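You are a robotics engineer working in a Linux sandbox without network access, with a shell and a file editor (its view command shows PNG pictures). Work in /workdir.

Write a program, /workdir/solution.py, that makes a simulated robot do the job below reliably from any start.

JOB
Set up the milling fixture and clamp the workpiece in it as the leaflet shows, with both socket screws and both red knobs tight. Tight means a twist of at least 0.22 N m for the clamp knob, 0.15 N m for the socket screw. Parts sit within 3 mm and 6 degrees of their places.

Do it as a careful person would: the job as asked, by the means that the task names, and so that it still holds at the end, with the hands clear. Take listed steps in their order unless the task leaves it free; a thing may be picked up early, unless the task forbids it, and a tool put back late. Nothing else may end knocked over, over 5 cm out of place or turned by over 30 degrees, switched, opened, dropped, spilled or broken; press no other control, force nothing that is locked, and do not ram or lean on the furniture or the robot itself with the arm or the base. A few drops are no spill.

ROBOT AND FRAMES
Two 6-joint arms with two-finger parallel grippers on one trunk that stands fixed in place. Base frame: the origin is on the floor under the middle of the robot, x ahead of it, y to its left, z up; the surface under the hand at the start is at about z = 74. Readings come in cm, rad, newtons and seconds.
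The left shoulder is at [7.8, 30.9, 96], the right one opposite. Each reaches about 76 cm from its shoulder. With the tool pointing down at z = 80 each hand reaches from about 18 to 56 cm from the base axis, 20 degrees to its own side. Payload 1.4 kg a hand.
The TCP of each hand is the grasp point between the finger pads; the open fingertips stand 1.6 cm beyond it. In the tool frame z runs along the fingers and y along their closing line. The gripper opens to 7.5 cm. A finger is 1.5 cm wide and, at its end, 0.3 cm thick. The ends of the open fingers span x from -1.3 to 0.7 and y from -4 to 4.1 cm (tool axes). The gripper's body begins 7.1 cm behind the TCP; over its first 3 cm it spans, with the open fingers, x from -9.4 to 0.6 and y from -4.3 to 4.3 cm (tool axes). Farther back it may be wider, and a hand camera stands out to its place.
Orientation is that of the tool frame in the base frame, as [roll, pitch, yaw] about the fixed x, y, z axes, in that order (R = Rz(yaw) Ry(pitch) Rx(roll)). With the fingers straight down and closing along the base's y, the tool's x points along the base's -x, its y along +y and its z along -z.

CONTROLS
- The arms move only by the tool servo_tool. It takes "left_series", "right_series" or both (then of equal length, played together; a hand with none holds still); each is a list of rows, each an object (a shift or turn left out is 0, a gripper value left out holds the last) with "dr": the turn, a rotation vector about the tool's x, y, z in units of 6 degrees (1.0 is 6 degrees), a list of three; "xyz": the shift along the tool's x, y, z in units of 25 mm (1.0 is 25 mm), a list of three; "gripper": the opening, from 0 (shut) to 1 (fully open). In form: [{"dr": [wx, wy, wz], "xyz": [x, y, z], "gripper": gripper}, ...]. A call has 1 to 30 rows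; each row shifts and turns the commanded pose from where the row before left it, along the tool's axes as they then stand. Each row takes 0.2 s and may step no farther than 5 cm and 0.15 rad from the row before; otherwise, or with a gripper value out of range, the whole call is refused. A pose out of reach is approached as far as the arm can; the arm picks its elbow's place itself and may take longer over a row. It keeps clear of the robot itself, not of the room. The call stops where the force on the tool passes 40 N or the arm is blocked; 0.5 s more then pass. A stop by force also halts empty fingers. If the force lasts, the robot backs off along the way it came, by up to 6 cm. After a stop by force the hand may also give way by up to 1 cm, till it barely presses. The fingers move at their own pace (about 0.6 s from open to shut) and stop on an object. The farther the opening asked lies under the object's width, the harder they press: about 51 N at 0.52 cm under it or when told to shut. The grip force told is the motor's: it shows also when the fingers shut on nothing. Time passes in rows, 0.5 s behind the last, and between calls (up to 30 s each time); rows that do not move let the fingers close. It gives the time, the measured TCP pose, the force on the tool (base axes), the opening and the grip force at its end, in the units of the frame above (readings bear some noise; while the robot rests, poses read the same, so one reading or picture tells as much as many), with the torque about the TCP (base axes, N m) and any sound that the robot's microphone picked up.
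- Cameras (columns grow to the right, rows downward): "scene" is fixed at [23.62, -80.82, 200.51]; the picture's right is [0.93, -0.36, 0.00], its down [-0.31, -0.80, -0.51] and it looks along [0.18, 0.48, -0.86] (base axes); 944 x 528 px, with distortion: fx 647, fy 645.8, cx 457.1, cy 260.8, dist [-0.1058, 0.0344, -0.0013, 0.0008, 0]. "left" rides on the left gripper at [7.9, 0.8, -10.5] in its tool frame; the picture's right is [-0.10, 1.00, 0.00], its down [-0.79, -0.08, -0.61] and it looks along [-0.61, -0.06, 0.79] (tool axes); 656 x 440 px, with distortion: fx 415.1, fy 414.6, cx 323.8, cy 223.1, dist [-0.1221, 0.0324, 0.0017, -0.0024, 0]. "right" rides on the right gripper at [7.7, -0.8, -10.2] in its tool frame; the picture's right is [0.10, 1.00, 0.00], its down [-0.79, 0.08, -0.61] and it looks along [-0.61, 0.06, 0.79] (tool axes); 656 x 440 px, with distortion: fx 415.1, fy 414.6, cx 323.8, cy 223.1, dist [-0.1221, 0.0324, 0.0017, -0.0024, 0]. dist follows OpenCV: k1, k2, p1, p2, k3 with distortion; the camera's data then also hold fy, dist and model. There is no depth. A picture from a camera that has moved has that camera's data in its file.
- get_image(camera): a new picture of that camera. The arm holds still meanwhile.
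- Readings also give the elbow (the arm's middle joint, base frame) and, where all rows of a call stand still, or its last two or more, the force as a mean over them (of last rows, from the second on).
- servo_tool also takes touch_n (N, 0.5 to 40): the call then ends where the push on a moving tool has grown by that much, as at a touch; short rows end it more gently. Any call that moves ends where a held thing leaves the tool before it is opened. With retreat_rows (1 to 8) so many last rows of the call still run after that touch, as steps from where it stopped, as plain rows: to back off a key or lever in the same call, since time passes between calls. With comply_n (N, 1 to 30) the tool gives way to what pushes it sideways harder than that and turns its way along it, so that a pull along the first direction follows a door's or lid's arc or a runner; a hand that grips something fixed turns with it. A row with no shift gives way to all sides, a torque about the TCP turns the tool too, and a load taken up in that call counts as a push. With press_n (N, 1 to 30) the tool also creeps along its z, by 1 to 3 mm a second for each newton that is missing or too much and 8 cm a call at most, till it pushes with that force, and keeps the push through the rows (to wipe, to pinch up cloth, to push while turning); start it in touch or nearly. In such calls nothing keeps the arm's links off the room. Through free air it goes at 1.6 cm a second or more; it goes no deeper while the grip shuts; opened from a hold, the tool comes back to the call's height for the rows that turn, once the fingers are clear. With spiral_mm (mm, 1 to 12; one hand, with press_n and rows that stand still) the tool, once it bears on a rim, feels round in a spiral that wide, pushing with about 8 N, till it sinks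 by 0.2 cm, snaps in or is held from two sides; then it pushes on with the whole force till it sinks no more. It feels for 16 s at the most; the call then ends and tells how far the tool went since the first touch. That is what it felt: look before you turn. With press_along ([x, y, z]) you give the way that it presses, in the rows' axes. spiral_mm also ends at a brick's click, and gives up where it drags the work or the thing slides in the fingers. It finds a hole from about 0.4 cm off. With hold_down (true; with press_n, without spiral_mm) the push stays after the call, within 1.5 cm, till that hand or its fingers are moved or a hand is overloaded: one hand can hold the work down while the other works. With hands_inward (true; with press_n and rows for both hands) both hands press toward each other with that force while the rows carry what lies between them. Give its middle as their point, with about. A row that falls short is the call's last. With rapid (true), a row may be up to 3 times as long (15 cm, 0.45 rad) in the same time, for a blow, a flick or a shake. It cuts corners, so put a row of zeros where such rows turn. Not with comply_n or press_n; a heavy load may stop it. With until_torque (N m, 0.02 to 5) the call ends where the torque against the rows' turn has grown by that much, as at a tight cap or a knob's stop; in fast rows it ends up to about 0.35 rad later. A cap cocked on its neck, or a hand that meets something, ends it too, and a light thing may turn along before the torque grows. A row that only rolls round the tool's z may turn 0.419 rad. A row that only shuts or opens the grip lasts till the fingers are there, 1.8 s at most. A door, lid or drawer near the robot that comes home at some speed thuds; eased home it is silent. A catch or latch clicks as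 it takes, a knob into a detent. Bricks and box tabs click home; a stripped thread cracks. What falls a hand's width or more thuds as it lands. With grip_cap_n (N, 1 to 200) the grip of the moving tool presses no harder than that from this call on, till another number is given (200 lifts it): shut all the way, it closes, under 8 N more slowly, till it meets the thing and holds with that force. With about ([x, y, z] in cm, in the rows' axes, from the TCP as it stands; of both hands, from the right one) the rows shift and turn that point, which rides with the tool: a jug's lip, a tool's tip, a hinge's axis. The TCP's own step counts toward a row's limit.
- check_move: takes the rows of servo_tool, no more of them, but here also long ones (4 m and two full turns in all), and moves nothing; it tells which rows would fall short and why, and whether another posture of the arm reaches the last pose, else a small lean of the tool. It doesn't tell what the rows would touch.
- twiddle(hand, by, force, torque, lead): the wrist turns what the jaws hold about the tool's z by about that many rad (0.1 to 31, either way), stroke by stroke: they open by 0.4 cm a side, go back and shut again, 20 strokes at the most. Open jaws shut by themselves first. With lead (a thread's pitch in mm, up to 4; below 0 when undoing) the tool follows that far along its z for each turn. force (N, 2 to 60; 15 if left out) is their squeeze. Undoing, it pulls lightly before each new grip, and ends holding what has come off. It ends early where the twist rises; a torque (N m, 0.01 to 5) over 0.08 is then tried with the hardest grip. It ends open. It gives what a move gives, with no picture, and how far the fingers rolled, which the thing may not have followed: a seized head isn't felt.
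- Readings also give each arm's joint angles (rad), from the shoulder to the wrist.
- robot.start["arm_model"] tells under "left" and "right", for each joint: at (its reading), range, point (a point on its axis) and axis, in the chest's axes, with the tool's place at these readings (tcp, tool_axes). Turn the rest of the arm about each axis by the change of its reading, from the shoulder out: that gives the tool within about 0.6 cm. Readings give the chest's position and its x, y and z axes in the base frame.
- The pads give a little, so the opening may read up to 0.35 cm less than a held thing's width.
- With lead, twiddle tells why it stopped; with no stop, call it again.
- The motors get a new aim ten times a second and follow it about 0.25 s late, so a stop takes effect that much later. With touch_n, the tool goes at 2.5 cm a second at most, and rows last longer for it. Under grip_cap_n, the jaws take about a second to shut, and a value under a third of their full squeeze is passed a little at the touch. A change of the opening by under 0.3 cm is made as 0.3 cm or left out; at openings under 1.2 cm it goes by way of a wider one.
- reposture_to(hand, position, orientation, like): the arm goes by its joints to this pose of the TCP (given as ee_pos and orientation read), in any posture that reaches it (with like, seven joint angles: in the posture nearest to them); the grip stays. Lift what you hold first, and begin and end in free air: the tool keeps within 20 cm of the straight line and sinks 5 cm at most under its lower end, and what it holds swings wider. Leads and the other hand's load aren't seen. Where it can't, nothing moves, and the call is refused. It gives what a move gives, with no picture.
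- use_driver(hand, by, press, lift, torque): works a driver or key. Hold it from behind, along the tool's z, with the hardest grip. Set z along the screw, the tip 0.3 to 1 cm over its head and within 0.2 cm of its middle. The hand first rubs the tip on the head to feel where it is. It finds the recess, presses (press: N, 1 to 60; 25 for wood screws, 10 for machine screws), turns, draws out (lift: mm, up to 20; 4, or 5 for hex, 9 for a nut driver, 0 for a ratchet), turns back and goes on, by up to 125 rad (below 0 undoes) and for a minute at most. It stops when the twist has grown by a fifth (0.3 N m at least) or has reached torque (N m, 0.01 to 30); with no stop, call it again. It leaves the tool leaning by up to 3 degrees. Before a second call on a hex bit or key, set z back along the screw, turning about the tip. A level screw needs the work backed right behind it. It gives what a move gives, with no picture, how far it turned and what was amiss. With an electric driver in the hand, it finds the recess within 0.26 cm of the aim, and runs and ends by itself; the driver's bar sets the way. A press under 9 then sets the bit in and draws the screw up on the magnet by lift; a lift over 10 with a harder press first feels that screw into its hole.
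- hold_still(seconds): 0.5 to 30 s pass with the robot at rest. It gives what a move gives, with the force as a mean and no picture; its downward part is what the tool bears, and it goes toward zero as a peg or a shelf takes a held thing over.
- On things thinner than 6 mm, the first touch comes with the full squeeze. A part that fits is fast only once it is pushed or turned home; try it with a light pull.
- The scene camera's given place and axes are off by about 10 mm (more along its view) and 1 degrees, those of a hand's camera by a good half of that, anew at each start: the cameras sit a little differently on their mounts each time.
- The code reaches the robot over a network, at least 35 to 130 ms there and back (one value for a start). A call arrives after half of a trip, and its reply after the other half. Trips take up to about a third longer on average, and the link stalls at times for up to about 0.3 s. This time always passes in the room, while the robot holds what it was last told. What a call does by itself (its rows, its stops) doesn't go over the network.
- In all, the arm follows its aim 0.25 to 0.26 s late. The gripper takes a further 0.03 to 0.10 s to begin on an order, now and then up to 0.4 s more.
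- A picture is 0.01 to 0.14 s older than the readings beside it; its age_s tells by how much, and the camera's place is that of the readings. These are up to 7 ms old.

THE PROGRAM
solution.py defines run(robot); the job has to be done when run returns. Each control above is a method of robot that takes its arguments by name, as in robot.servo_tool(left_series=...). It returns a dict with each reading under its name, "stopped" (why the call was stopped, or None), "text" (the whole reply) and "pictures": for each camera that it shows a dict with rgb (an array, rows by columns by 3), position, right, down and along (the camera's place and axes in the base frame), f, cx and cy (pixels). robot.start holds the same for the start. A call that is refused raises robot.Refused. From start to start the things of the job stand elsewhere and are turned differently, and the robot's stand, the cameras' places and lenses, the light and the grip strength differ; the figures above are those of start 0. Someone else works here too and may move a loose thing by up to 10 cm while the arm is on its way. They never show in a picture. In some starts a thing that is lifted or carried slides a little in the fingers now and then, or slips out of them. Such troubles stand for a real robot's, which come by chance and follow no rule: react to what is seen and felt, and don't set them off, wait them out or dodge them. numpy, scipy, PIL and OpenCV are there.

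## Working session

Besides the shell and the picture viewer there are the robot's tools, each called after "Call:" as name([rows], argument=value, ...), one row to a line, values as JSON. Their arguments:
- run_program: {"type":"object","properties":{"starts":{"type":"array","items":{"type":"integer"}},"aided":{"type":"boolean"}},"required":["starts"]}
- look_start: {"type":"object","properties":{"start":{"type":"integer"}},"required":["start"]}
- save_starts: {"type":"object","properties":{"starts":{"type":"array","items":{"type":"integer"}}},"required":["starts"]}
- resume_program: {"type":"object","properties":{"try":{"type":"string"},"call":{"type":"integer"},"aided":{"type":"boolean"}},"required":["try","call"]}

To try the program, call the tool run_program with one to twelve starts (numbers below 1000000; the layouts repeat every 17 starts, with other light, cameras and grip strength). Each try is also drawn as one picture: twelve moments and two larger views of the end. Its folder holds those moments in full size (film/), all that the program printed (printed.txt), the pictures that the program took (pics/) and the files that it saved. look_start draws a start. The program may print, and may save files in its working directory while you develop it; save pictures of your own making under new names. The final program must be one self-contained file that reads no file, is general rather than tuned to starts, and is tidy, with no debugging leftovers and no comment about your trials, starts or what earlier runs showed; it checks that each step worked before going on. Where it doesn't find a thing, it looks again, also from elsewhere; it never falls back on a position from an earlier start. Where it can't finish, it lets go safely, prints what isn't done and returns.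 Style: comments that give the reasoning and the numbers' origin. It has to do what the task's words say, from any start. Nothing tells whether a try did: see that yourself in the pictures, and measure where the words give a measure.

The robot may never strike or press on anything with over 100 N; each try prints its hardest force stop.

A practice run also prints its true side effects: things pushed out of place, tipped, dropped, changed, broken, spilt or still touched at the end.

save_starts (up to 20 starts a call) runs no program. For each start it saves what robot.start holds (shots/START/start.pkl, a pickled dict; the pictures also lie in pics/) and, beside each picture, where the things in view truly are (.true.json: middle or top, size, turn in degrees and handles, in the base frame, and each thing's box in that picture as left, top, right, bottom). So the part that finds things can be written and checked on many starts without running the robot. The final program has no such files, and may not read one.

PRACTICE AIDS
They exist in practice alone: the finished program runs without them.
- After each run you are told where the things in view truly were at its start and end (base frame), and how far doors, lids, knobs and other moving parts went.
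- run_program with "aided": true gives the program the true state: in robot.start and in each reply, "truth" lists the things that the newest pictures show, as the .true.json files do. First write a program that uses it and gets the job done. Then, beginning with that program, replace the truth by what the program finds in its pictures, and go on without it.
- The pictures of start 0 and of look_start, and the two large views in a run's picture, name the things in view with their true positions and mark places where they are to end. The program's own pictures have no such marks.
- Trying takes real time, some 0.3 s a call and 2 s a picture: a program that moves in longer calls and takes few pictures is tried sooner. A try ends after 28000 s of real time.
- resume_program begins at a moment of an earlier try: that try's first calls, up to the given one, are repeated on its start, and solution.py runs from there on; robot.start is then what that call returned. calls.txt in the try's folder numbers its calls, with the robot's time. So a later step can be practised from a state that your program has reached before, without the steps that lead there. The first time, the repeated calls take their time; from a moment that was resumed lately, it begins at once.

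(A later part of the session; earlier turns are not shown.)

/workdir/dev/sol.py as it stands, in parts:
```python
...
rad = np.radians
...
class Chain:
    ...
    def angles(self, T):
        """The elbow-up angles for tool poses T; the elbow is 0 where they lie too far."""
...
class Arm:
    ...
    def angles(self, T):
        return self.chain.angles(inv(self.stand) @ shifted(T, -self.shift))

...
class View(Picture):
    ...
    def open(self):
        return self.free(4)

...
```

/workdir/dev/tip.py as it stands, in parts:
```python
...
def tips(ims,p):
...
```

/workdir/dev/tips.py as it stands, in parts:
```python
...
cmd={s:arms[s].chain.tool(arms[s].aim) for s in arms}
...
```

```bash
cd /workdir && cat dev/lg.sh; W=130 dev/lg.sh 035_start25 139 394 | cut -c1-130
```

```text
#!/bin/bash
# dev/lg.sh RUN [from-call] [to-call]
awk -v a=${2:-0} -v b=${3:-99999} '($1+0>=a && $1+0<=b)' /workdir/runs/$1/dev.txt | sed -E 's/array//g; s/np.float64//g; s/ +/ /g; s/\[ /[/g; s/([^0-9])0\./\1./g; s/ \]/]/g' | cut -c1-${W:-170}
 142 232 survey knob:.82 knob:.79 block:.76 asher:.75 post:.72 post:.72 block:.72 utton:.70 piece:.70 utton:.69 block:.68 clamp:.6
 142 232 == ck 142 setting block
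 149 279 take setting block right cost 1.4 r0 w6 lean 24 q [.86 .86 .53] off [.23 -.14 .16] ERR[.14 -.19 .16] y58 t0 #1
 157 292 grip miss [-.01 .02 .11] opening 5.91
 162 301 hand .91 [-.17 .15 -1.33] reg 118 .63 [-.04 -.02 -.13] at [.16 .15 1.25] ERR[.24 .05 -.15] y90 t0 #2
 166 306 poise 4 [-.03 -.04] [-.2 -.5 .] 1.37
 167 308 probe [.06 .01 -.13] [-1.9 . 2.8]
 169 310 hand .96 [.13 -.17 .47] reg 0 .00 [-.04 -.02 -.13] at ERR[.05 . -.03] y90 t1 #3
 171 312 hand .86 [.01 -.02 .02] reg 134 .61 [-.05 -.03 -.08] at [-.16 -.01 .03] ERR[.03 -.01 .03] y90 t1 #4
 171 312 square [-.12 -.01 .] .34
 181 324 hand .74 [.01 -.03 -.1] reg 135 .62 [-.05 .01 -.08] at [.05 .03 -.] ERR[.04 .03 -.] y90 t0 #5
 181 324 square [.05 .03 .] .15
 188 334 check .84 [-.04 .04] -.29 ERR[-.04 .04 .] y90 t0 #6
 188 334 == ck 188 socket screw
 193 356 take socket screw right cost 14.0 r1 w1.3 lean 3 q [.73 .73 .43] off [.08 -.05 .03] ERR[.11 -.15 .13] y-149 t81 #7
 200 367 grip miss [.01 -.05 .03] opening 1.17
 206 380 hand .69 [-.07 -.01 -.25] reg 0 .00 [-. . -.] at ERR[-.1 .01 .16] y31 t82 #8
 208 384 laid [-.22 -.01 -.02 -.01 .01 .]
 218 405 take socket screw right cost 5.6 r0 w1.3 lean 39 q [.75 .74 .23] off [-.01 .06 .16] ERR[-.14 .15 .28] y32 t81 #9
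 222 412 grip miss [.09 -.01 -.04] opening 1.16
 228 428 hand .68 [.01 .06 -.17] reg 219 .75 [.04 -.01 .07] at [-.18 -.12 1.88] ERR[.04 .09 .28] y151 t1 #10
 230 430 poise 2 [-.03 .03] [.2 .8 -.] 2.07
 232 432 hand .62 [-.01 .01 -.17] reg 194 .78 [.05 -.02 .02] at [.52 .61 1.79] ERR[-. .05 .29] y151 t2 #11
 232 432 poise 0 [-.01 .04] [.4 1.1 -.] 2.04
 233 435 probe [-.12 . -.58] [.4 1.1 .4]
 235 439 down [.52 .22 .34] [-1.1 -.7 3.6]
 241 446 check .72 [.51 .16] .00 ERR[.01 .06 -.1] y151 t0 #12
 244 451 check .62 [.5 .23] .00 ERR[. .13 -.1] y151 t0 #13
 247 455 check .65 [.47 .34] .00 ERR[-.03 .24 -.1] y151 t0 #14
 250 460 block .83 [.23 .32] 1.00 ERR[.03 .2 -.19] y85 t0 #15
 255 469 take socket screw right cost 2.8 r0 w1.3 lean 30 q [.63 .61 .6] off [1.75 .69 -1.41] ERR[1.72 .93 -1.51] y151 t0 #16
 258 475 block .74 [.31 .25] 1.00 ERR[.11 .14 -.06] y85 t0 #17
 263 485 take socket screw right cost 4.9 r0 w1.3 lean 24 q [.64 .61 .61] off [-.04 -.56 .03] ERR[1.68 .37 -1.48] y151 t0 #18
 269 495 grip miss [.1 .01 .11] opening .00
 275 505 block .75 [-.17 -.72] 1.00 ERR[.04 -.02 -.1] y82 t0 #19
 280 515 take socket screw right cost 4.3 r0 w1.3 lean 24 q [.67 .62 .62] off [-1.38 -.24 .05] ERR[.8 1.03 -1.43] y140 t11 #20
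 283 520 block .78 [-.14 -.7] 1.00 ERR[.06 .01 .07] y82 t0 #21
 288 546 take socket screw right cost 8.4 r0 w1.3 lean 29 q [.55 .52 .41] off [-.12 -.24 .1] ERR[.68 .8 -1.33] y140 t11 #22
 294 556 grip miss [-.12 .03 .01] opening .00
 300 565 block .78 [-.46 -1.] 1.00 ERR[.04 .08 -.06] y84 t0 #23
 305 574 take socket screw right cost 6.6 r0 w1.3 lean 18 q [.62 .53 .52] off [-.94 -1.03 1.46] ERR[.04 .07 .13] y143 t0 #24
 308 579 block .83 [-.49 -1.11] 1.00 ERR[.01 . .07] y84 t0 #25
 313 587 take socket screw right cost 2.5 r0 w1.3 lean 29 q [.63 .59 .59] off [1.59 1.01 -1.63] ERR[1.63 1.07 -1.5] y143 t0 #26
 316 592 block .75 [-.44 -.86] 1.00 ERR[.06 .22 -.2] y84 t0 #27
 321 602 take socket screw right cost 6.0 r0 w1.3 lean 36 q [.6 .59 .54] off [.12 .19 .14] ERR[1.75 1.27 -1.36] y143 t0 #28
 328 614 grip miss [-.07 .06 -.05] opening .00
 334 625 block .79 [-.53 -1.] 1.00 ERR[-.05 .08 -.18] y84 t0 #29
 339 635 take socket screw right cost 4.2 r0 w1.3 lean 23 q [.64 .64 .61] off [-.52 .32 -.63] ERR[1.23 1.59 -1.98] y143 t0 #30
 344 644 grip miss [-.04 .07 .05] opening .00
 350 653 block .76 [-.76 -.92] 1.00 ERR[.05 .08 -.18] y92 t0 #31
 355 662 take socket screw right cost 5.6 r0 w1.3 lean 13 q [.55 .51 .37] off [-2.03 -1.26 1.98] ERR[-.09 .22 -.] y146 t9 #32
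 358 668 block .85 [-.72 -1.01] 1.00 ERR[.08 -.01 -.05] y92 t0 #33
 363 677 take socket screw right cost 2.5 r0 w1.3 lean 29 q [.59 .59 .52] off [-.13 -.14 .13] ERR[-.23 .08 .13] y146 t9 #34
 369 687 grip miss [.05 -.07 -.04] opening 1.16
 374 694 hand .87 [-.48 .2 -9.91] reg 74 .60 [-.03 -.05 -.03] at [-.49 -1.21 1.68] ERR[-.14 . .06] y145 t8 #35
 383 705 poise 9 [.03 -.03] [.7 -.9 .1] 1.28
 385 707 hand .80 [.01 -.02 -.1] reg 75 .60 [-.09 -.04 -.12] at [-.43 -.85 .96] ERR[-.09 .02 .16] y146 t1 #36
 385 707 poise 0 [-.03 -.03] [.7 -1.1 -.] 1.21
 386 710 probe [-.69 -1.01 .05] [-.2 -.2 2.7]
 389 713 hand .81 [. -.03 2.16] reg 80 .63 [-.11 -.05 -.17] at [-.86 -1.3 1.84] ERR[-.04 -.03 .14] y145 t0 #37
 393 718 poise 4 [-.02 .03] [.3 -. .] 1.14
 394 720 probe [-.78 -.92 -.02] [-1.3 -1.5 4.3]
```

```bash
cd /workdir && W=130 dev/lg.sh 035_start20 135 400 | grep -v poise
```

```text
 137 239 take setting block right cost 2.2 r0 w6 lean 35 q [.77 .77 .38] off [.44 -.2 -.17] ERR[.25 .09 -.17] y-93 t0 #1
 143 249 grip miss [-.11 .03 -.05] opening 5.90
 148 258 hand .87 [-.26 .31 -1.14] reg 101 .51 [-.04 -.13 -.08] at [-.23 -.29 .66] ERR[.37 -.09 -.14] y-90 t2 #2
 151 263 probe [.05 .02 .04] [-2.3 -.5 2.2]
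 153 265 hand .83 [-.03 .05 -.09] reg 0 .00 [-.04 -.13 -.08] at ERR[.4 -.11 -.12] y-89 t2 #3
 155 266 hand .89 [.02 -.03 .09] reg 95 .55 [-.08 -.11 -.07] at [.04 .03 -.] ERR[.33 -.09 -.1] y-89 t2 #4
 155 266 square [.03 .03 .] -.19
 162 275 check .84 [-.23 .] .79 ERR[.07 . .] y-89 t0 #5
 162 275 == ck 162 socket screw
 167 285 take socket screw right cost 9.7 r0 w1.3 lean 27 q [.78 .78 .44] off [.05 .18 .04] ERR[.07 .06 .14] y-180 t81 #6
 172 293 grip miss [.03 -.12 .08] opening 1.17
 177 305 hand .68 [-.04 -.08 .] reg 79 .59 [-.1 -.23 .01] at [-.69 -.45 1.82] ERR[-.06 -.14 .12] y-134 t2 #7
 185 314 hand .77 [-.03 .05 .59] reg 76 .66 [-.17 -.33 .12] at [.22 .18 1.68] ERR[-.11 -.14 .18] y-134 t2 #8
 187 318 probe [-.07 .29 .22] [-2.1 -1.4 3.4]
 190 321 hand .72 [-.16 -.15 1.01] reg 65 .56 [-.18 -.34 .19] at [-.43 .67 2.04] ERR[-.1 -.22 .14] y-133 t1 #9
 194 327 probe [-.01 .05 .27] [-1.3 -1. 3.7]
 197 330 hand .72 [-.22 -.14 .4] reg 82 .66 [-.17 -.4 .2] at [-.02 -.08 2.06] ERR[-.02 -.18 .16] y-133 t1 #10
 201 336 probe [-.05 .16 .3] [-1.3 -.5 2.3]
 202 338 TROUBLE the socket screw won't go in
 207 348 hand .83 [-.31 -.11 -1.37] reg 0 .00 [-.03 -.07 .04] at ERR[.13 .06 -.02] y-1 t79 #11
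 209 352 laid [-.09 -.24 -.07 -.02 .01 .]
 216 363 block .79 [-.26 .07] 1.00 ERR[.05 .07 -.05] y-89 t0 #12
 221 373 take socket screw right cost 6.1 r0 w1.3 lean 39 q [.76 .75 .47] off [.06 -.05 .03] ERR[.17 .01 .12] y1 t81 #13
 225 380 grip miss [.01 .2 .12] opening 1.17
 230 391 hand .79 [.05 -. 1.28] reg 56 .48 [.03 -.1 -.08] at [-.72 -.07 1.47] ERR[.04 -.05 .06] y-151 t3 #14
 238 401 probe [-.44 -.09 -.34] [.1 . .9]
 239 403 draw [.28 .04 .]
 240 404 draw [.23 .03 .]
 241 405 draw [-.12 -.17 .]
 243 408 down [.07 . .06] [-4. -1.3 5.2]
 249 415 check .56 [-.02 .01] .00 ERR[-.02 .01 -.] y-149 t0 #15
 252 420 block .88 [-.01 -.09] 1.00 ERR[.09 .01 -.04] y-93 t0 #16
 252 420 == ck 252 socket screw
 257 430 take socket screw right cost 10.3 r0 w1.3 lean 27 q [.77 .77 .41] off [.38 .16 .01] ERR[.15 .01 .11] y126 t81 #17
 262 438 grip miss [-.01 -.13 .1] opening 1.17
 267 449 hand .63 [.02 -.03 -.35] reg 62 .49 [-.04 -.11 -.02] at [-.53 . 1.62] ERR[-.02 .01 .02] y-146 t2 #18
 273 456 hand .73 [-.02 -. .47] reg 48 .49 [-.17 -.32 .06] at [.21 -.09 1.58] ERR[-.13 -.11 .08] y-146 t2 #19
 281 467 probe [.21 .01 .17] [-.6 -.2 3.4]
 284 470 hand .78 [-.19 -.08 -.09] reg 63 .60 [-.26 -.42 .16] at [.2 -.07 2.01] ERR[-.13 -.21 .11] y-146 t2 #20
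 288 476 probe [.25 .06 .26] [-2.5 -1.5 2.5]
 291 479 hand .77 [-.2 -.17 .37] reg 77 .75 [-.3 -.47 .2] at [.23 .04 2.07] ERR[-.2 -.36 .17] y-146 t1 #21
 299 490 probe [.15 .13 .31] [-1.1 -.5 2.7]
 300 492 TROUBLE the socket screw won't go in
 305 503 hand .85 [-.25 -.19 -.15] reg 0 .00 [-.05 -.08 .03] at ERR[.16 .13 .07] y7 t81 #22
 307 506 laid [.02 -.15 .07 -.01 . -.]
 314 517 block .85 [.01 -.14] 1.00 ERR[-. -.03 .05] y-92 t0 #23
 319 525 take socket screw right cost 6.0 r0 w1.3 lean 39 q [.78 .77 .48] off [.06 .03 .03] ERR[.09 .09 .11] y0 t81 #24
 325 534 grip miss [.12 -.01 .02] opening 1.17
 330 545 hand .83 [.03 -.05 .9] reg 100 .60 [-.02 -.19 -.03] at [-.39 -.34 1.51] ERR[-.05 -.02 .01] y-135 t2 #25
 338 553 hand .74 [-. .01 .42] reg 90 .55 [-.03 -.23 .02] at [.35 . 1.2] ERR[.03 -.01 .] y-134 t2 #26
 345 563 probe [-.21 -.2 -.59] [-1.2 -.5 .5]
 346 565 draw [.19 .2 .]
 347 566 draw [-.1 .17 .]
 349 569 down [.05 -.09 .12] [-5.6 -3.7 5.]
 355 576 check .58 [.03 -.07] .00 ERR[.03 -.07 -.] y-130 t0 #27
 358 579 block .80 [.04 -.] 1.00 ERR[.04 -. .01] y-91 t0 #28
 358 579 == ck 358 turn
 358 579 sweep socket screw left 78 lean 42
 373 610 pull .15 [2.4 -3.8 -7.3]
 374 612 stroke .0 o 1.17 []
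 383 627 stroke .2 o 1.20 [.01]
 395 649 stroke .4 o 1.20 [-.02]
```

```bash
cd /workdir && cat dev/sheet.py; python3 dev/sheet.py 035_start20:8,10,14,19,21,26 035_start25:11,36,38; cat dev/src/55_fit.py | sed -n '/^def register/,$p'
```

```text
import sys,cv2,numpy as np,glob
ims=[]
for a in sys.argv[1:]:
    d,ks=a.split(':'); d=glob.glob(f'/workdir/runs/{d}')[0] if '_' in d else a
    for k in ks.split(','):
        im=cv2.imread(f'{d}/o_{k}.jpg'); cv2.putText(im,d.split('/')[-1],(60,20),0,.6,(0,255,255),1); ims.append(im)
n=3 if len(ims)<10 else 4
while len(ims)%n: ims.append(ims[0]*0)
im=np.vstack([np.hstack(ims[i:i+n]) for i in range(0,len(ims),n)])
if n==4: im=cv2.resize(im,None,fx=.77,fy=.77,interpolation=cv2.INTER_AREA)
cv2.imwrite('/workdir/v/a.png',im)
def register(view, marks, others, near):
    """Mend a close view's pose on the plate and on `marks`, things whose places are exact.

    Edges count the more the closer they are to the point `near`. Tells whether it worked.
    """
    camera = view.camera
    eye = camera[:3, 3]
    edges = [(PLATE_EDGES, None)]
    for mark in marks:
        own = mark.shape.outline(apply(inv(mark.T), [eye])[0])
        edges.append((np.c_[apply(mark.T, own[:, :3]), unit(own[:, 3:6]) @ mark.T[:3, :3].T, 0 * own[:, :3]], mark))
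    edges = np.vstack([own[~np.any([other.hides(eye, own[:, :3] + slack) for other in (*marks, *others)
                                    if other is not mark for slack in .12 * circle(4)], axis=0)] for own, mark in edges])
    edges = edges[view.shows(edges[:, :3]) & (edges[:, 2] > -.05)]
    # First the shift across the line of sight is searched for, as the calibration may be 5 mm off here.
    X, steps = apply(inv(camera), edges[:, :3]), np.arange(-.6, .61, .04)
    normals = unit(view.project(edges[:, :3] + .01 * edges[:, 3:6]) - view.pixels(X))[:, ::-1] * [-1, 1]
    shifts = corners(steps, steps, [0]) @ (camera[:3, :3].T @ facing(view, near)).T
    field = cv2.GaussianBlur(edge_field(view.image, view.arm.table) * view.open[..., None], (0, 0), 1)
    weight = 1 / (1 + (norm(edges[:, :3] - near) / 8) ** 2)
    score = (sample(field, view.pixels(X - shifts[:, None])) * doubled(normals)).sum(2) @ weight
    shift = shifts[(score * (1 - .3 * norm(shifts) ** 2)).argmax()]
    camera, information, good, share = fit_camera(view, camera @ pose(shift), edges, (4, 4, 3, 3, 2, 2), .12)
    if good > 25 and share > .3:
        view.mend = camera @ inv(view.camera) @ view.mend
        view.arm.shift = near - apply(inv(view.mend), [near])[0]
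    return good, share


ON_TABLE = np.diag([.6, .6, .15, .02, .02, .12])        # how far a resting thing's fit may yet move


def recognise(view, thing, reach, heights, others):
    """The best fits of a thing: about as it is thought to lie, and in each way that it can lie within `reach` cm.

    Gives (quality, thing) pairs, best first; the quality is the mean of the match and of the
    share of edges that agree.
    """
    shape, plane, fits = thing.shape, facing(view, thing.middle), []
    searches = [([thing.T], .5)] + [([shape.resting(R, level(thing.middle[:2], z)) for R in shape.attitudes(rests=[rest])], reach)
                                    for rest, z in itertools.product(shape.rests, heights)]
    for poses, reach in searches:
        score, seen = best_match([view], shape, poses, reach, others, plane, 0)
        # It was shifted across the line of sight; along that line it gets back to its height.
        sight = seen.middle - view.camera[:3, 3]
        seen.T = shifted(seen.T, sight * np.clip((poses[0][2, 3] - seen.T[2, 3]) / min(sight[2], -1), -.3, .3))
        if score > .2:
            turns = rad([-10, -5, 0, 5, 10] if shape.folds or abs(seen.T[2, 2]) < .9 else [0])
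            score, seen = best_match([view], shape, [about(seen.middle, R) @ seen.T for R in turn(2, turns)], .3, others, plane, 0)
            score += refine(view, seen, ON_TABLE, others)
        fits.append((score / 2 - .04 * (shape is not SCREW and seen.T[2, 2] < .9), seen))     # most things stand
    return sorted(fits, key=lambda fit: -fit[0])


def fit_in_hand(view, shape, grasp, others=()):
    """Where a part sits between the fingers; the pads leave it only their own plane to move in.

    Gives the share of its edges that agree, and its pose in the tool frame.
    """
    tool = view.tool
    x, y, z = tool[:3, :3].T
    pivot = tool[:3, 3] + z
    across = np.cross(y, unit(pivot - view.camera[:3, 3]))
    field = cv2.GaussianBlur(edge_field(view.image, view.arm.table) * view.open[..., None], (0, 0), 1)
    freedom = np.zeros((6, 5))
    freedom[:3, :3], freedom[3:, 3], freedom[3:, 4] = np.c_[.15 * x, .03 * y, .15 * z], .05 * y, .005 * z
    steps, fits = np.arange(-.8, .81, .04), []
    for angle in rad(np.arange(-30, 31, 5)):
        thing = Thing(shape, about(pivot, rot(y * angle)) @ tool @ grasp)
        X, _, normals, length = shown_edges(view, thing, others)
        found = (sample(field, view.project(X + steps[:, None, None] * across)) * doubled(normals)).sum(2)
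        score = found @ length / (length.sum() + 10) * (1 - .4 * abs(steps))
        thing.T = shifted(thing.T, steps[score.argmax()] * across)
        fits.append((score.max() * (1 - .5 * abs(angle)), angle, thing))
    rated = []
    for _, angle, thing in sorted(fits, key=lambda fit: -fit[0] - (abs(fit[1]) < .01))[:4]:
        share = fit_edges(view, thing, freedom, (5, 4, 4, 3, 3, 2, 2, 2), others)
        change = gap(thing.T, tool @ grasp)
        rated.append((share - .3 * norm(change[3:]) - .05 * norm(change[:3]), share, inv(tool) @ thing.T))
    return max(rated, key=lambda fit: fit[0])[1:]
```

View /workdir/v/a.png

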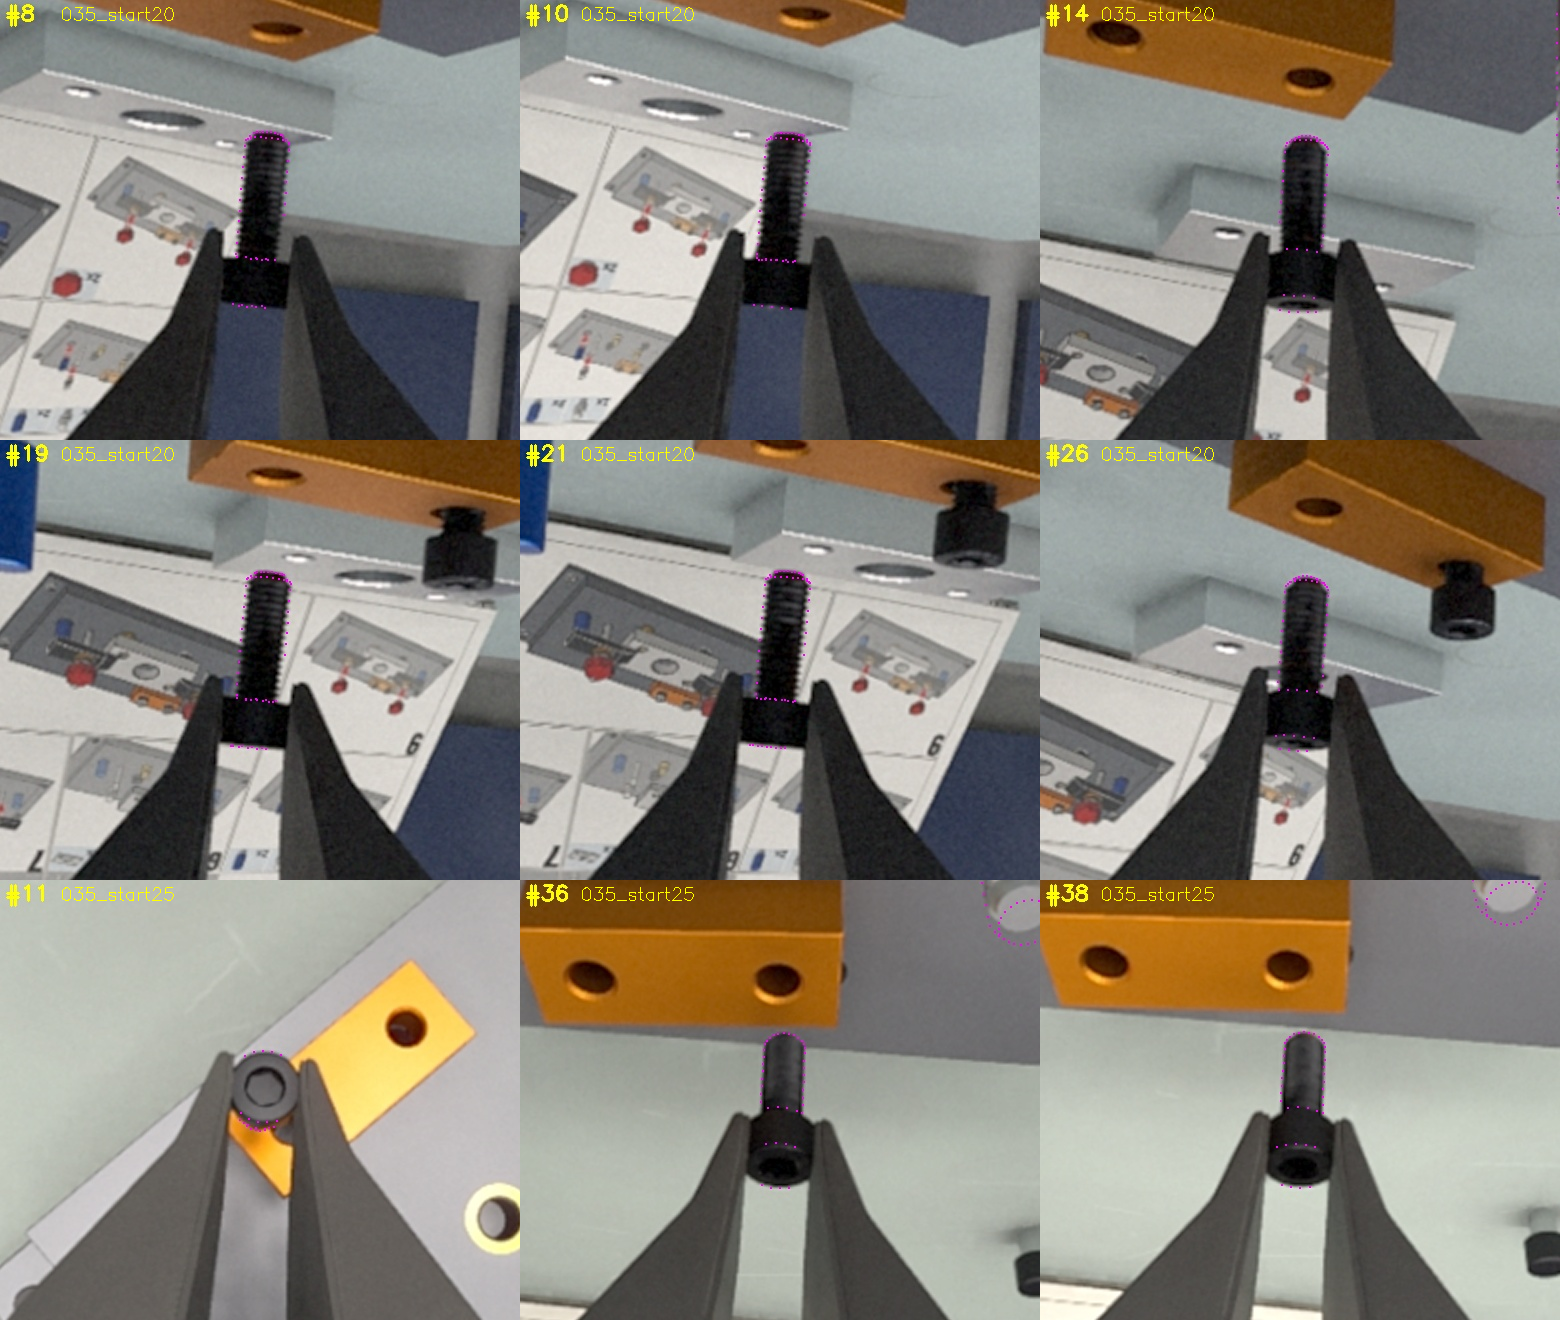

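```bash
cd /workdir && W=135 dev/lg.sh 035_start31 245 845 | grep -v -E "poise|^ *File|\^\^" | grep -v "stroke" | cut -c1-135 | awk 'NR>14' | head -90
```

```text
 335 551 probe [.22 .31 .33] [-4. .3 3.1]
 338 554 hand .86 [.08 .03 -.74] reg 166 .74 [-.25 -.03 .35] at [.88 .5 2.49] ERR[.03 .1 -.01] y-122 t1 #10
 340 558 probe [.23 .12 .19] [-4.9 -.5 3.6]
 343 561 hand .83 [.08 -.02 -.12] reg 161 .72 [-.27 -.06 .31] at [.63 .06 1.88] ERR[-. .17 -.12] y-122 t1 #11
 357 580 probe [.24 .13 .04] [-1.5 -1.1 2.3]
 358 582 TROUBLE the socket screw won't go in
 364 594 hand .94 [.08 -.14 -.05] reg 0 .00 [-.01 -. .01] at ERR[.1 .39 -.03] y15 t80 #12
 366 598 laid [-.23 -.15 -.04 -.01 .03 -.]
 373 609 block .82 [-.01 -.07] 1.00 ERR[-.02 -.06 .1] y-88 t0 #13
 378 620 take socket screw right cost 8.2 r0 w1.3 lean 39 q [.73 .73 .49] off [-.11 -.21 -.] ERR[.17 .14 .11] y26 t81 #14
 381 627 block .81 [.04 -.04] 1.00 ERR[.03 -.03 -.02] y-88 t0 #15
 386 638 take socket screw right cost 10.5 r0 w1.3 lean 33 q [.83 .81 .32] off [-.04 -.13 .07] ERR[.13 .01 .19] y26 t81 #16
 394 650 grip miss [-.02 -.01 .04] opening 1.03
 400 663 hand .71 [.64 .54 17.22] reg 172 .75 [-.11 -.04 .25] at [.48 .96 3.84] ERR[.02 .42 .57] y-121 t1 #17
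 418 684 hand .73 [.03 .02 .84] reg 175 .74 [-.06 -. .23] at [1.19 .46 2.62] ERR[-.01 .47 .4] y-123 t18 #18
 435 707 probe [.68 .65 .46] [-4.4 -2.5 3.5]
 438 710 hand .68 [-.11 -.03 -1.97] reg 184 .80 [-.3 -.02 .32] at [1.83 .96 3.64] ERR[.11 .51 -.08] y-123 t20 #19
 452 727 hand .73 [-.23 -.02 -4.37] reg 173 .75 [-.2 -.06 .22] at [.72 -.06 1.36] ERR[.05 .42 -.25] y-123 t20 #20
 468 746 TROUBLE the hand doesn't settle over its aim
 473 758 hand 1.00 [-.03 .03 .17] reg 0 .00 [-.01 -. .01] at ERR[.06 .54 -.46] y-12 t97 #21
 475 761 laid [.22 .19 .09 . -. .]
 482 771 block .81 [-.31 .53] 1.00 ERR[-. .42 -.42] y-98 t0 #22
 488 784 take socket screw right cost 8.5 r0 w1.3 lean 39 q [.72 .72 .45] off [-.12 -.08 -.] ERR[.1 .11 .09] y28 t81 #23
 495 796 grip miss [.27 .19 -.33] opening 1.03
 500 807 hand .40 [.07 .07 .37] reg 54 .47 [-.02 -.06 -.] at [.17 .16 1.77] ERR[.08 .08 .17] y179 t5 #24
 504 814 probe [-.35 .11 -1.04] [-.2 -1. .8]
 505 815 draw [.34 -.1 .]
 506 816 draw [-.32 -.37 .]
 508 820 down [.12 -.01 .14] [-5.6 -1.4 7.1]
 514 827 check .59 [-.09 -.2] .00 ERR[-.09 -.2 -.] y-178 t0 #25
 517 831 block .80 [-.18 .09] 1.00 ERR[.02 .1 -.04] y-98 t0 #26
 517 831 == ck 517 socket screw
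 522 849 take socket screw right cost 14.3 r1 w1.3 lean 3 q [.71 .71 .44] off [.24 .17 -.03] ERR[-15.89 -40.64 -2.83] y-178 t0 #27
 531 861 grip miss [-.07 -.03 -.01] opening 1.17
 536 870 hand .63 [-.04 -.1 1.45] reg 0 .00 [-. .01 .] at ERR[-22.33 -45.46 -1.33] y-178 t0 #28
 538 874 laid [.15 .26 .02 .01 . .01]
 547 886 take socket screw right cost 6.1 r0 w1.3 lean 39 q [.77 .77 .49] off [-.14 -.03 .02] ERR[-.18 .22 .12] y122 t81 #29
 552 895 grip miss [. -.04 .05] opening 1.15
 558 909 hand .81 [.06 -.06 .72] reg 92 .61 [-.09 -.21 .08] at [-.37 -.16 1.95] ERR[-.14 -.24 .15] y-134 t1 #30
 565 919 probe [-.26 .24 .14] [-2.9 -.5 3.5]
 568 922 hand .80 [-.1 -.09 .35] reg 85 .60 [-.19 -.28 .19] at [-.14 .29 1.83] ERR[-.12 -.33 .13] y-133 t2 #31
 573 930 probe [-.32 .2 .24] [-3.3 -1.8 4.]
 576 933 hand .76 [-.17 -.16 .4] reg 90 .61 [-.22 -.31 .18] at [-.17 .41 1.98] ERR[-.17 -.38 .18] y-132 t1 #32
 583 942 probe [-.32 .11 .24] [-1.2 -.3 4.1]
 584 944 TROUBLE the socket screw won't go in
 590 957 hand .90 [-.23 -.08 -1.3] reg 0 .00 [-.03 -.04 .02] at ERR[-.11 .02 -.03] y121 t80 #33
 592 961 laid [-.17 .14 -.05 .01 . -.]
 599 972 block .85 [-.15 .05] 1.00 ERR[.04 .06 -.02] y-98 t0 #34
 604 984 take socket screw right cost 6.1 r0 w1.3 lean 39 q [.73 .72 .38] off [.02 .07 -.] ERR[-.15 .21 .09] y121 t81 #35
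 616 1000 grip miss [.15 -.02 -.03] opening 1.15
 622 1013 hand .80 [.07 .02 2.21] reg 61 .50 [.03 .04 -.02] at [-.24 .18 1.71] ERR[.03 -.01 .01] y-165 t1 #36
 631 1025 probe [-.73 .03 -.91] [-1.1 -.3 .8]
 632 1026 draw [.83 .01 .]
 633 1028 draw [-.22 -.16 .]
 635 1031 down [.08 .01 -.07] [-5.3 -1.3 6.2]
 641 1038 check .60 [.01 .02] .00 ERR[.01 .02 -.] y-163 t0 #37
 644 1044 block .77 [-.03 .01] 1.00 ERR[-.01 .11 -.12] y-91 t0 #38
 644 1044 == ck 644 turn
 644 1044 sweep socket screw right 72 lean 36
 657 1063 STOPPED stopped in row 1 (right hand): the force on the tool passed its limit at 40 N (the readings are from after the stop);
 675 1090 pull 1.49 [.6 .3 .4]
 815 1277 TROUBLE the socket screw doesn't catch its thread
 832 1304 survey screw:.50[10.9 5.2]
 837 1324 take socket screw right cost 17.8 r1 w1.3 lean 40 q [.59 .53 .32] off [-1.38 -2.43 .86] ERR[-1.38 -2.72 .96] y44 t81 #39
 842 1333 take socket screw right cost 4.9 r0 w1.3 lean 37 q [.66 .65 .65] off [.6 .7 -.79] ERR[-.78 -2.02 .17] y44 t81 #40
 845 1339 block .79 [.11 .24] 1.00 ERR[.02 .14 -.13] y-92 t0 #41
 845 1339 Traceback (most recent call last):
```

```bash
cd /workdir && cat dev/tips.py | head -30; python3 dev/tips.py 035_start31 650 682 screw | cut -c1-170
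```

```text
"""python3 dev/tips.py RUN a b [thing]: calibrated tip point, lowest corner, lead per call (whole runs only)"""
from data import *
import glob,re
run,a,b=sys.argv[1],int(sys.argv[2]),int(sys.argv[3]); key=sys.argv[4] if len(sys.argv)>4 else None
st,log=pickle.load(open(f'/workdir/runs/{run}/log.pkl','rb'))
cks=sorted(int(re.findall(r'ck_(\d+)',f)[0]) for f in glob.glob(f'/workdir/runs/{run}/ck_*.pkl'))
c=ck(run,cks[0]); arms={x.side:x for x in c.arms}
total=len(open(f'/workdir/runs/{run}/calls.txt').read().strip().split('\n')); n=total-sum(not isinstance(x[2],str) for x in log)
if n<=0:
    n=0
    for x in c.arms: x.note(st); x.aim=x.reading
for x in c.arms: x.shift=x.shift*0
o=-c.arms[0].stand[:3,:3].T@c.arms[0].stand[:3,3]; o=min((np.r_[x-.3,y,76] for x,y in ORIGIN.values()),key=lambda p:norm(p-o))
cmd={s:arms[s].chain.tool(arms[s].aim) for s in arms}
for name,k,y in log:
    if isinstance(y,str): continue
    n+=1
    if name=='reposture_to': s=k['hand']; cmd[s]=pose(k['position'],Rotation.from_euler('xyz',k['orientation']).as_matrix())
    elif name=='servo_tool':
        s='left' if 'left_series' in k else 'right'
        for r in k[s+'_series']: cmd[s]=cmd[s]@pose(np.array(r.get('xyz',[0,0,0]))*2.5,rot(np.array(r.get('dr',[0,0,0]))*rad(6)))
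    else: continue
    A=arms[s]; A.note(y)
    if y['stopped'] or 'out of reach' in y['text']: cmd[s]=A.chain.tool(A.reading)
    A.aim=A.chain.angles(cmd[s])
    if a<=n<=b:
        T=A.tool(); extra=[l for l in y['text'].split('\n') if not l.startswith(('t:','left_','right_','chest','right joints','left joints','stops so'))]
        print(n,s[0],len(k.get(s+'_series',[])),apply(T,[[0,0,1.3]])[0],'low %.2f'%apply(T,corners((-.7,.7),(-A.opening/2,A.opening/2),[1.6]))[:,2].min(),((A.aim-A.reading)*1e3).round().astype(int),'F',A.force[2],A.opening,
          *[f"{(np.array(t['centre'])-o).round(1)}{t['yaw']:.0f}/{t['tilt']}" for t in y.get('truth',[]) if key and key in t['name']],' '.join(extra)[-110:])
650 r 5 [6.81 6.64 5.39] low 4.73 [  9 -58  59  -4  17  -7] F 0.0 2.65 [6.6 6.4 1.4]-178/0 [6.6 2.8 1.4]-163/0 
651 r 9 [6.78 6.59 2.35] low 1.69 [  9   9  55 -41 -15  -6] F 0.8 2.65 [6.6 6.4 1.4]-178/0 [6.6 2.8 1.4]-163/0 
652 r 4 [7.09 6.93 2.66] low 2.00 [  6 -71  37 -22  -5  -5] F -0.8 2.65 [6.6 6.4 1.4]-178/0 [6.6 2.8 1.4]-163/0 
653 r 3 [7.23 7.   2.86] low 2.19 [  7 -71  25 -22  -6  -7] F -1.1 2.65 [6.6 6.4 1.4]-178/0 [6.6 2.8 1.4]-163/0 
654 r 3 [6.46 6.59 2.57] low 1.91 [  6 -33  21  -9 -15  -8] F -0.4 2.65 [6.6 6.4 1.4]-178/0 [6.6 2.8 1.4]-163/0 
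655 r 3 [6.93 6.79 2.91] low 2.26 [  6 -34  25 -44  -4  -5] F -1.6 2.65 [6.6 6.4 1.4]-178/0 [6.6 2.8 1.4]-163/0 
656 r 6 [6.97 6.89 2.23] low 1.59 [  5  15  35 -25  -3  -5] F 1.5 2.65 [6.6 6.4 1.4]-178/0 [6.6 2.8 1.4]-163/0 
657 r 1 [6.96 6.96 2.58] low 1.93 [0 0 0 0 0 0] F 0.1 2.61 [6.6 6.4 1.4]-178/0 [6.6 2.8 1.4]-163/0 ol passed its limit at 40 N (the readings are from after the stop); the
658 r 3 [7.03 6.88 2.58] low 1.93 [  1 -31 -12   2   0  -3] F -0.3 2.61 [6.6 6.4 1.4]-178/0 [6.6 2.8 1.4]-163/0 
659 r 1 [7.06 6.84 2.61] low 1.96 [  1 -29 -16   6  -1  -3] F -0.8 1.6 [6.6 6.4 1.4]-178/0 [6.6 2.8 1.4]-163/0 
660 r 1 [7.06 6.84 2.63] low 1.98 [  1 -29 -16   5  -1  -3] F -0.4 2.72 [6.6 6.4 1.4]-178/0 [6.6 2.8 1.4]-163/0 
661 r 4 [8.06 7.34 6.91] low 6.20 [  1 -42 -33  29  -8 -11] F -0.7 2.72 [6.6 6.4 1.4]-178/0 [6.6 2.8 1.4]-163/0 
662 r 4 [7.23 7.26 6.  ] low 5.31 [  1 -51 -25   5  18  11] F -1.9 2.72 [6.6 6.4 1.4]-178/0 [6.6 2.8 1.4]-163/0 
665 r 5 [7.59 7.05 7.4 ] low 6.71 [ -9  16 -25  26 -18 -17] F -0.5 2.72 [6.6 6.4 1.4]-178/0 [6.6 2.8 1.4]-163/0 
666 r 8 [7.3  6.84 6.69] low 6.02 [  6  27   3  -6 -17 -13] F 0.6 2.72 [6.6 6.4 1.4]-178/0 [6.6 2.8 1.4]-163/0 
667 r 6 [6.93 6.79 6.06] low 5.41 [  7  28 -13  27  -5  -4] F 0.7 2.72 [6.6 6.4 1.4]-178/0 [6.6 2.8 1.4]-163/0 
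668 r 10 [6.96 6.99 3.32] low 2.67 [  4  23  19 -18  -6  -4] F 1.3 2.72 [6.6 6.4 1.4]-178/0 [6.6 2.8 1.4]-163/0 
669 r 3 [7.06 6.96 3.3 ] low 2.64 [  4 -16 -11 -17 -16  -3] F -0.7 2.72 [6.6 6.4 1.4]-178/0 [6.6 2.8 1.4]-163/0 
670 r 7 [6.81 6.92 2.42] low 1.77 [ 3 26 -7 -1 -4 -5] F 0.2 2.72 [6.6 6.4 1.4]-178/0 [6.6 2.8 1.4]-163/0 
671 r 3 [6.82 6.94 2.4 ] low 1.75 [  4 -16 -11   1  -7  -6] F -0.1 2.72 [6.6 6.4 1.4]-178/0 [6.6 2.8 1.4]-163/0 
672 r 3 [6.84 6.94 2.43] low 1.77 [  3 -13 -14   3  -2  -4] F 0.2 2.72 [6.6 6.4 1.4]-178/0 [6.6 2.8 1.4]-163/0 
673 r 1 [6.99 6.84 2.45] low 1.79 [  3 -12 -16   8   6  -3] F 0.2 1.19 [6.6 6.4 1.4]-178/0 [6.6 2.8 1.4]-163/0 
674 r 14 [8.57 7.22 4.22] low 3.52 [  6  48 -34  71 -17 -28] F 2.7 1.19 [8.  7.3 3.1]112/3 [6.6 2.8 1.4]-163/0 
675 r 6 [9.3  7.62 5.75] low 5.03 [  7 -26   6  12  -5  13] F 0.4 1.19 [8.7 7.8 4.7]111/5 [6.6 2.8 1.4]-163/0 
676 r 7 [9.31 7.72 7.11] low 6.39 [  7 -41   5 -12  14   6] F 0.3 1.19 [8.8 8.  6.1]113/6 [6.6 2.8 1.4]-163/0 
677 r 3 [9.34 7.76 7.19] low 6.47 [  7 -39 -27   3   8  10] F -0.5 1.19 [8.8 8.  6.1]113/6 [6.6 2.8 1.4]-163/0 
678 r 1 [9.36 7.8  7.21] low 6.47 [  6 -43 -19   0   9  10] F 0.1 1.58 [10.6  4.7 -1.4]66/82 [6.6 2.8 1.4]-163/0 
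679 r 1 [9.38 7.84 7.22] low 6.44 [  6 -44 -18   0   7   9] F -1.7 2.68 [10.9  5.5 -1.5]44/81 [6.6 2.8 1.4]-163/0 
680 r 3 [9.87 8.25 8.52] low 7.72 [ 5  3 13  8 19 16] F 0.1 2.68 [10.9  5.5 -1.5]44/81 [6.6 2.8 1.4]-163/0 
681 r 17 [7.65 6.85 3.95] low 3.28 [ -7  25 -24  34  31  36] F -0.1 2.68 [10.9  5.5 -1.5]44/81 [6.6 2.8 1.4]-163/0 
682 r 6 [7.5  7.21 6.33] low 5.63 [  7 -44  10  25  16   7] F -0.8 2.68 [10.9  5.5 -1.5]44/81 [6.6 2.8 1.4]-163/0 
```

```bash
cd /workdir && cat > dev/rows.py <<'E'
"""python3 dev/rows.py RUN call: commanded joint path of one call"""
import sys; N=int(sys.argv[2]); sys.argv=[sys.argv[0],sys.argv[1],'0','0']
src=open('/workdir/dev/tips.py').read().replace("rad(6)))\n","rad(6))); n==N and print('  aim',(arms[s].chain.angles(cmd[s])*1e3).round().astype(int))\n").replace("    if a<=n<=b:","    if n in (N-1,N): print(n,'read',(A.reading*1e3).round().astype(int),'aim',(A.aim*1e3).round().astype(int),y['text'][-200:] if n==N else '')\n    if a<=n<=b:")
exec(src)
E
python3 dev/rows.py 035_start31 674; grep -n "^ *66[0-2]\|^ *65[6-9]" runs/035_start31/calls.txt | cut -c1-100
```

```text
673 read [ 422 1102  709  806  272  453] aim [ 425 1089  693  813  278  450] 
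  aim [ 429 1011  712  792  252  437]
  aim [441 989 776 721 184 326]
  aim [454 970 816 679 112 219]
  aim [468 959 841 654  39 113]
  aim [482 954 850 645 -36   9]
  aim [ 482 1013  825  667  -36    9]
  aim [ 482 1071  801  690  -37    9]
  aim [ 495 1073  796  696 -111  -95]
  aim [ 509 1082  777  717 -185 -200]
  aim [ 522 1099  742  755 -257 -307]
  aim [ 535 1123  689  810 -326 -416]
  aim [ 546 1158  615  884 -392 -529]
  aim [ 557 1208  511  981 -453 -647]
  aim [ 566 1284  354 1114 -507 -768]
674 read [ 560 1236  387 1044 -491 -740] aim [ 566 1284  354 1114 -507 -768] ight joints allow a turn about the tool's z of: [1.222, -0.175]
chest position: [-0.0, -0.01, 96.0]
chest axes: [[1.0, 0.0, 0.0], [0.0, 1.0, 0.0], [0.0, 0.0, 1.0]]
stops so far: 1, the hardest at 40 N
656:656 1062.0 s servo_tool
657:657 1062.7 s servo_tool
658:658 1063.8 s servo_tool
659:659 1064.8 s servo_tool
660:660 1065.8 s servo_tool
661:661 1067.1 s servo_tool
662:662 1068.5 s servo_tool
```

```bash
cd /workdir && W=140 dev/lg.sh 035_start29 2235 2400 | grep -v -E "^ *File|\^\^"; tail -22 runs/035_start29/dev.txt | cut -c1-150
```

```text
2235 3732 hand .74 [-.09 .05 .59] reg 209 .48 [-.1 -.14 .02] at [-.22 -.22 1.42] ERR[-.02 -.02 .12] y59 t0 #128
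2240 3738 poise 5 [-. -.02] [-.1 .1 .1] 1.02
2241 3740 probe [-.05 -.01 -.64] [.1 -.5 .3]
2242 3742 down [-.07 -.03 -.1] [. .6 .9]
2244 3743 hand .74 [-.07 .11 .05] reg 0 .00 [-.1 -.14 .02] at ERR[.04 -.05 .04] y60 t0 #129
2250 3750 check .64 [-.05 .04] .00 ERR[-.05 -.06 .] y60 t0 #130
2250 3750 == ck 2250 clamp knob
2255 3758 take clamp knob right cost 1.6 r0 w3.2 lean 30 q [.79 .79 .45] off [.21 . -.01] ERR[.07 .05 -.01] y44 t0 #131
2261 3768 grip miss [.06 -.04 -.03] opening 3.46
2266 3778 hand .76 [-.04 .05 -.01] reg 55 .52 [.03 -.03 .13] at [-.08 -.18 1.98] ERR[.03 .02 .28] y120 t0 #132
2274 3788 poise 8 [-.02 .03] [-.1 -. .1] 1.23
2275 3791 probe [.16 .03 -.05] [-2.1 -1.1 2.3]
2276 3794 probe [.14 .11 -.08] [-3.5 -3.2 2.6]
2280 3799 hand .77 [.01 . -.08] reg 53 .49 [-.05 -.07 .24] at [.05 .08 1.38] ERR[.05 -.02 .28] y119 t0 #133
2290 3812 poise 10 [-.01 -.02] [-.6 -.1 -.2] 1.48
2291 3814 probe [.02 .01 .05] [-.5 -1.6 4.]
2292 3817 probe [.02 .02 .06] [-2.1 -2.4 4.3]
2296 3823 hand .78 [. -.01 -.38] reg 53 .47 [-.09 -.17 .33] at [.05 -.08 1.34] ERR[-.05 -.07 .34] y119 t0 #134
2298 3826 poise 2 [-. .03] [-.3 .4 .1] 1.67
2299 3828 probe [.08 .14 .42] [-1.3 -1.1 3.2]
2300 3831 probe [.6 .42 .4] [-2.7 -1.8 3.9]
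2302 3836 down [1.18 .29 -.2] [.3 -1.2 5.1]
2304 3837 hand .76 [-.06 .07 .03] reg 0 .00 [-.09 -.17 .33] at ERR[-.06 -. .48] y119 t2 #135
2310 3844 check .03 [-.23 -.79] .00 ERR[-8.03 -5.29 5.12] y116 t90 #136
2313 3848 check .06 [-.39 -.67] .00 ERR[-8.19 -5.17 5.12] y116 t90 #137
2316 3851 check -.00 [-.73 -.46] .00 ERR[-8.53 -4.96 5.12] y116 t90 #138
2343 3899 survey knob:.57[8.9 12.7]
2343 3899 rating = price + remoteness(cell, shape, poses[length], things) - .4 * room[length] + .05 * length + 3 * been
2296   3823   hand 0.78 [ 0.   -0.01 -0.38] reg 53 0.47 [-0.09 -0.17  0.33] at [ 0.05 -0.08  1.34] ERR[-0.05 -0.07  0.34] y119 t0 #134
2298   3826   poise 2 [-0.    0.03] [-0.3  0.4  0.1] 1.67
2299   3828   probe [0.08 0.14 0.42] [-1.3 -1.1  3.2]
2300   3831   probe [0.6  0.42 0.4 ] [-2.7 -1.8  3.9]
2302   3836   down [ 1.18  0.29 -0.2 ] [ 0.3 -1.2  5.1]
2304   3837   hand 0.76 [-0.06  0.07  0.03] reg 0 0.00 [-0.09 -0.17  0.33] at  ERR[-0.06 -0.    0.48] y119 t2 #135
2310   3844   check 0.03 [-0.23 -0.79] 0.00 ERR[-8.03 -5.29  5.12] y116 t90 #136
2313   3848   check 0.06 [-0.39 -0.67] 0.00 ERR[-8.19 -5.17  5.12] y116 t90 #137
2316   3851   check -0.00 [-0.73 -0.46] 0.00 ERR[-8.53 -4.96  5.12] y116 t90 #138
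2343   3899 survey  knob:0.57[ 8.9 12.7]
2343   3899  rating = price + remoteness(cell, shape, poses[length], things) - .4 * room[length] + .05 * length + 3 * been
                     ~~~~~~~~~~^^^^^^^^^^^^^^^^^^^^^^^^^^^^^^^^^^^^
  File "solution.py", line 1940, in remoteness
    far, arm = min(((reach(arm, wrists).min(), arm) for arm in cell.arms), key=lambda x: x[0])
               ~~~^^^^^^^^^^^^^^^^^^^^^^^^^^^^^^^^^^^^^^^^^^^^^^^^^^^^^^^^^^^^^^^^^^^^^^^^^^^^
  File "solution.py", line 1940, in <genexpr>
    far, arm = min(((reach(arm, wrists).min(), arm) for arm in cell.arms), key=lambda x: x[0])
                     ~~~~~~~~~~~~~~~~~~~~~~^^
    return umr_minimum(a, axis, None, out, keepdims, initial, where)
ValueError: zero-size array to reduction operation minimum which has no identity
```

```bash
cd /workdir && W=140 dev/lg.sh 035_start20 1690 1900 | grep -v -E "^ *File|\^\^"; ls runs/035_start20/*.pkl | grep search
```

```text
1715 2774 survey 
1824 2933 survey 
1824 2933 Traceback (most recent call last):
runs/035_start20/search_1189.pkl
runs/035_start20/search_1521.pkl
runs/035_start20/search_1550.pkl
runs/035_start20/search_1574.pkl
runs/035_start20/search_1598.pkl
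runs/035_start20/search_1715.pkl
runs/035_start20/search_1824.pkl
runs/035_start20/search_973.pkl
runs/035_start20/search_994.pkl
```

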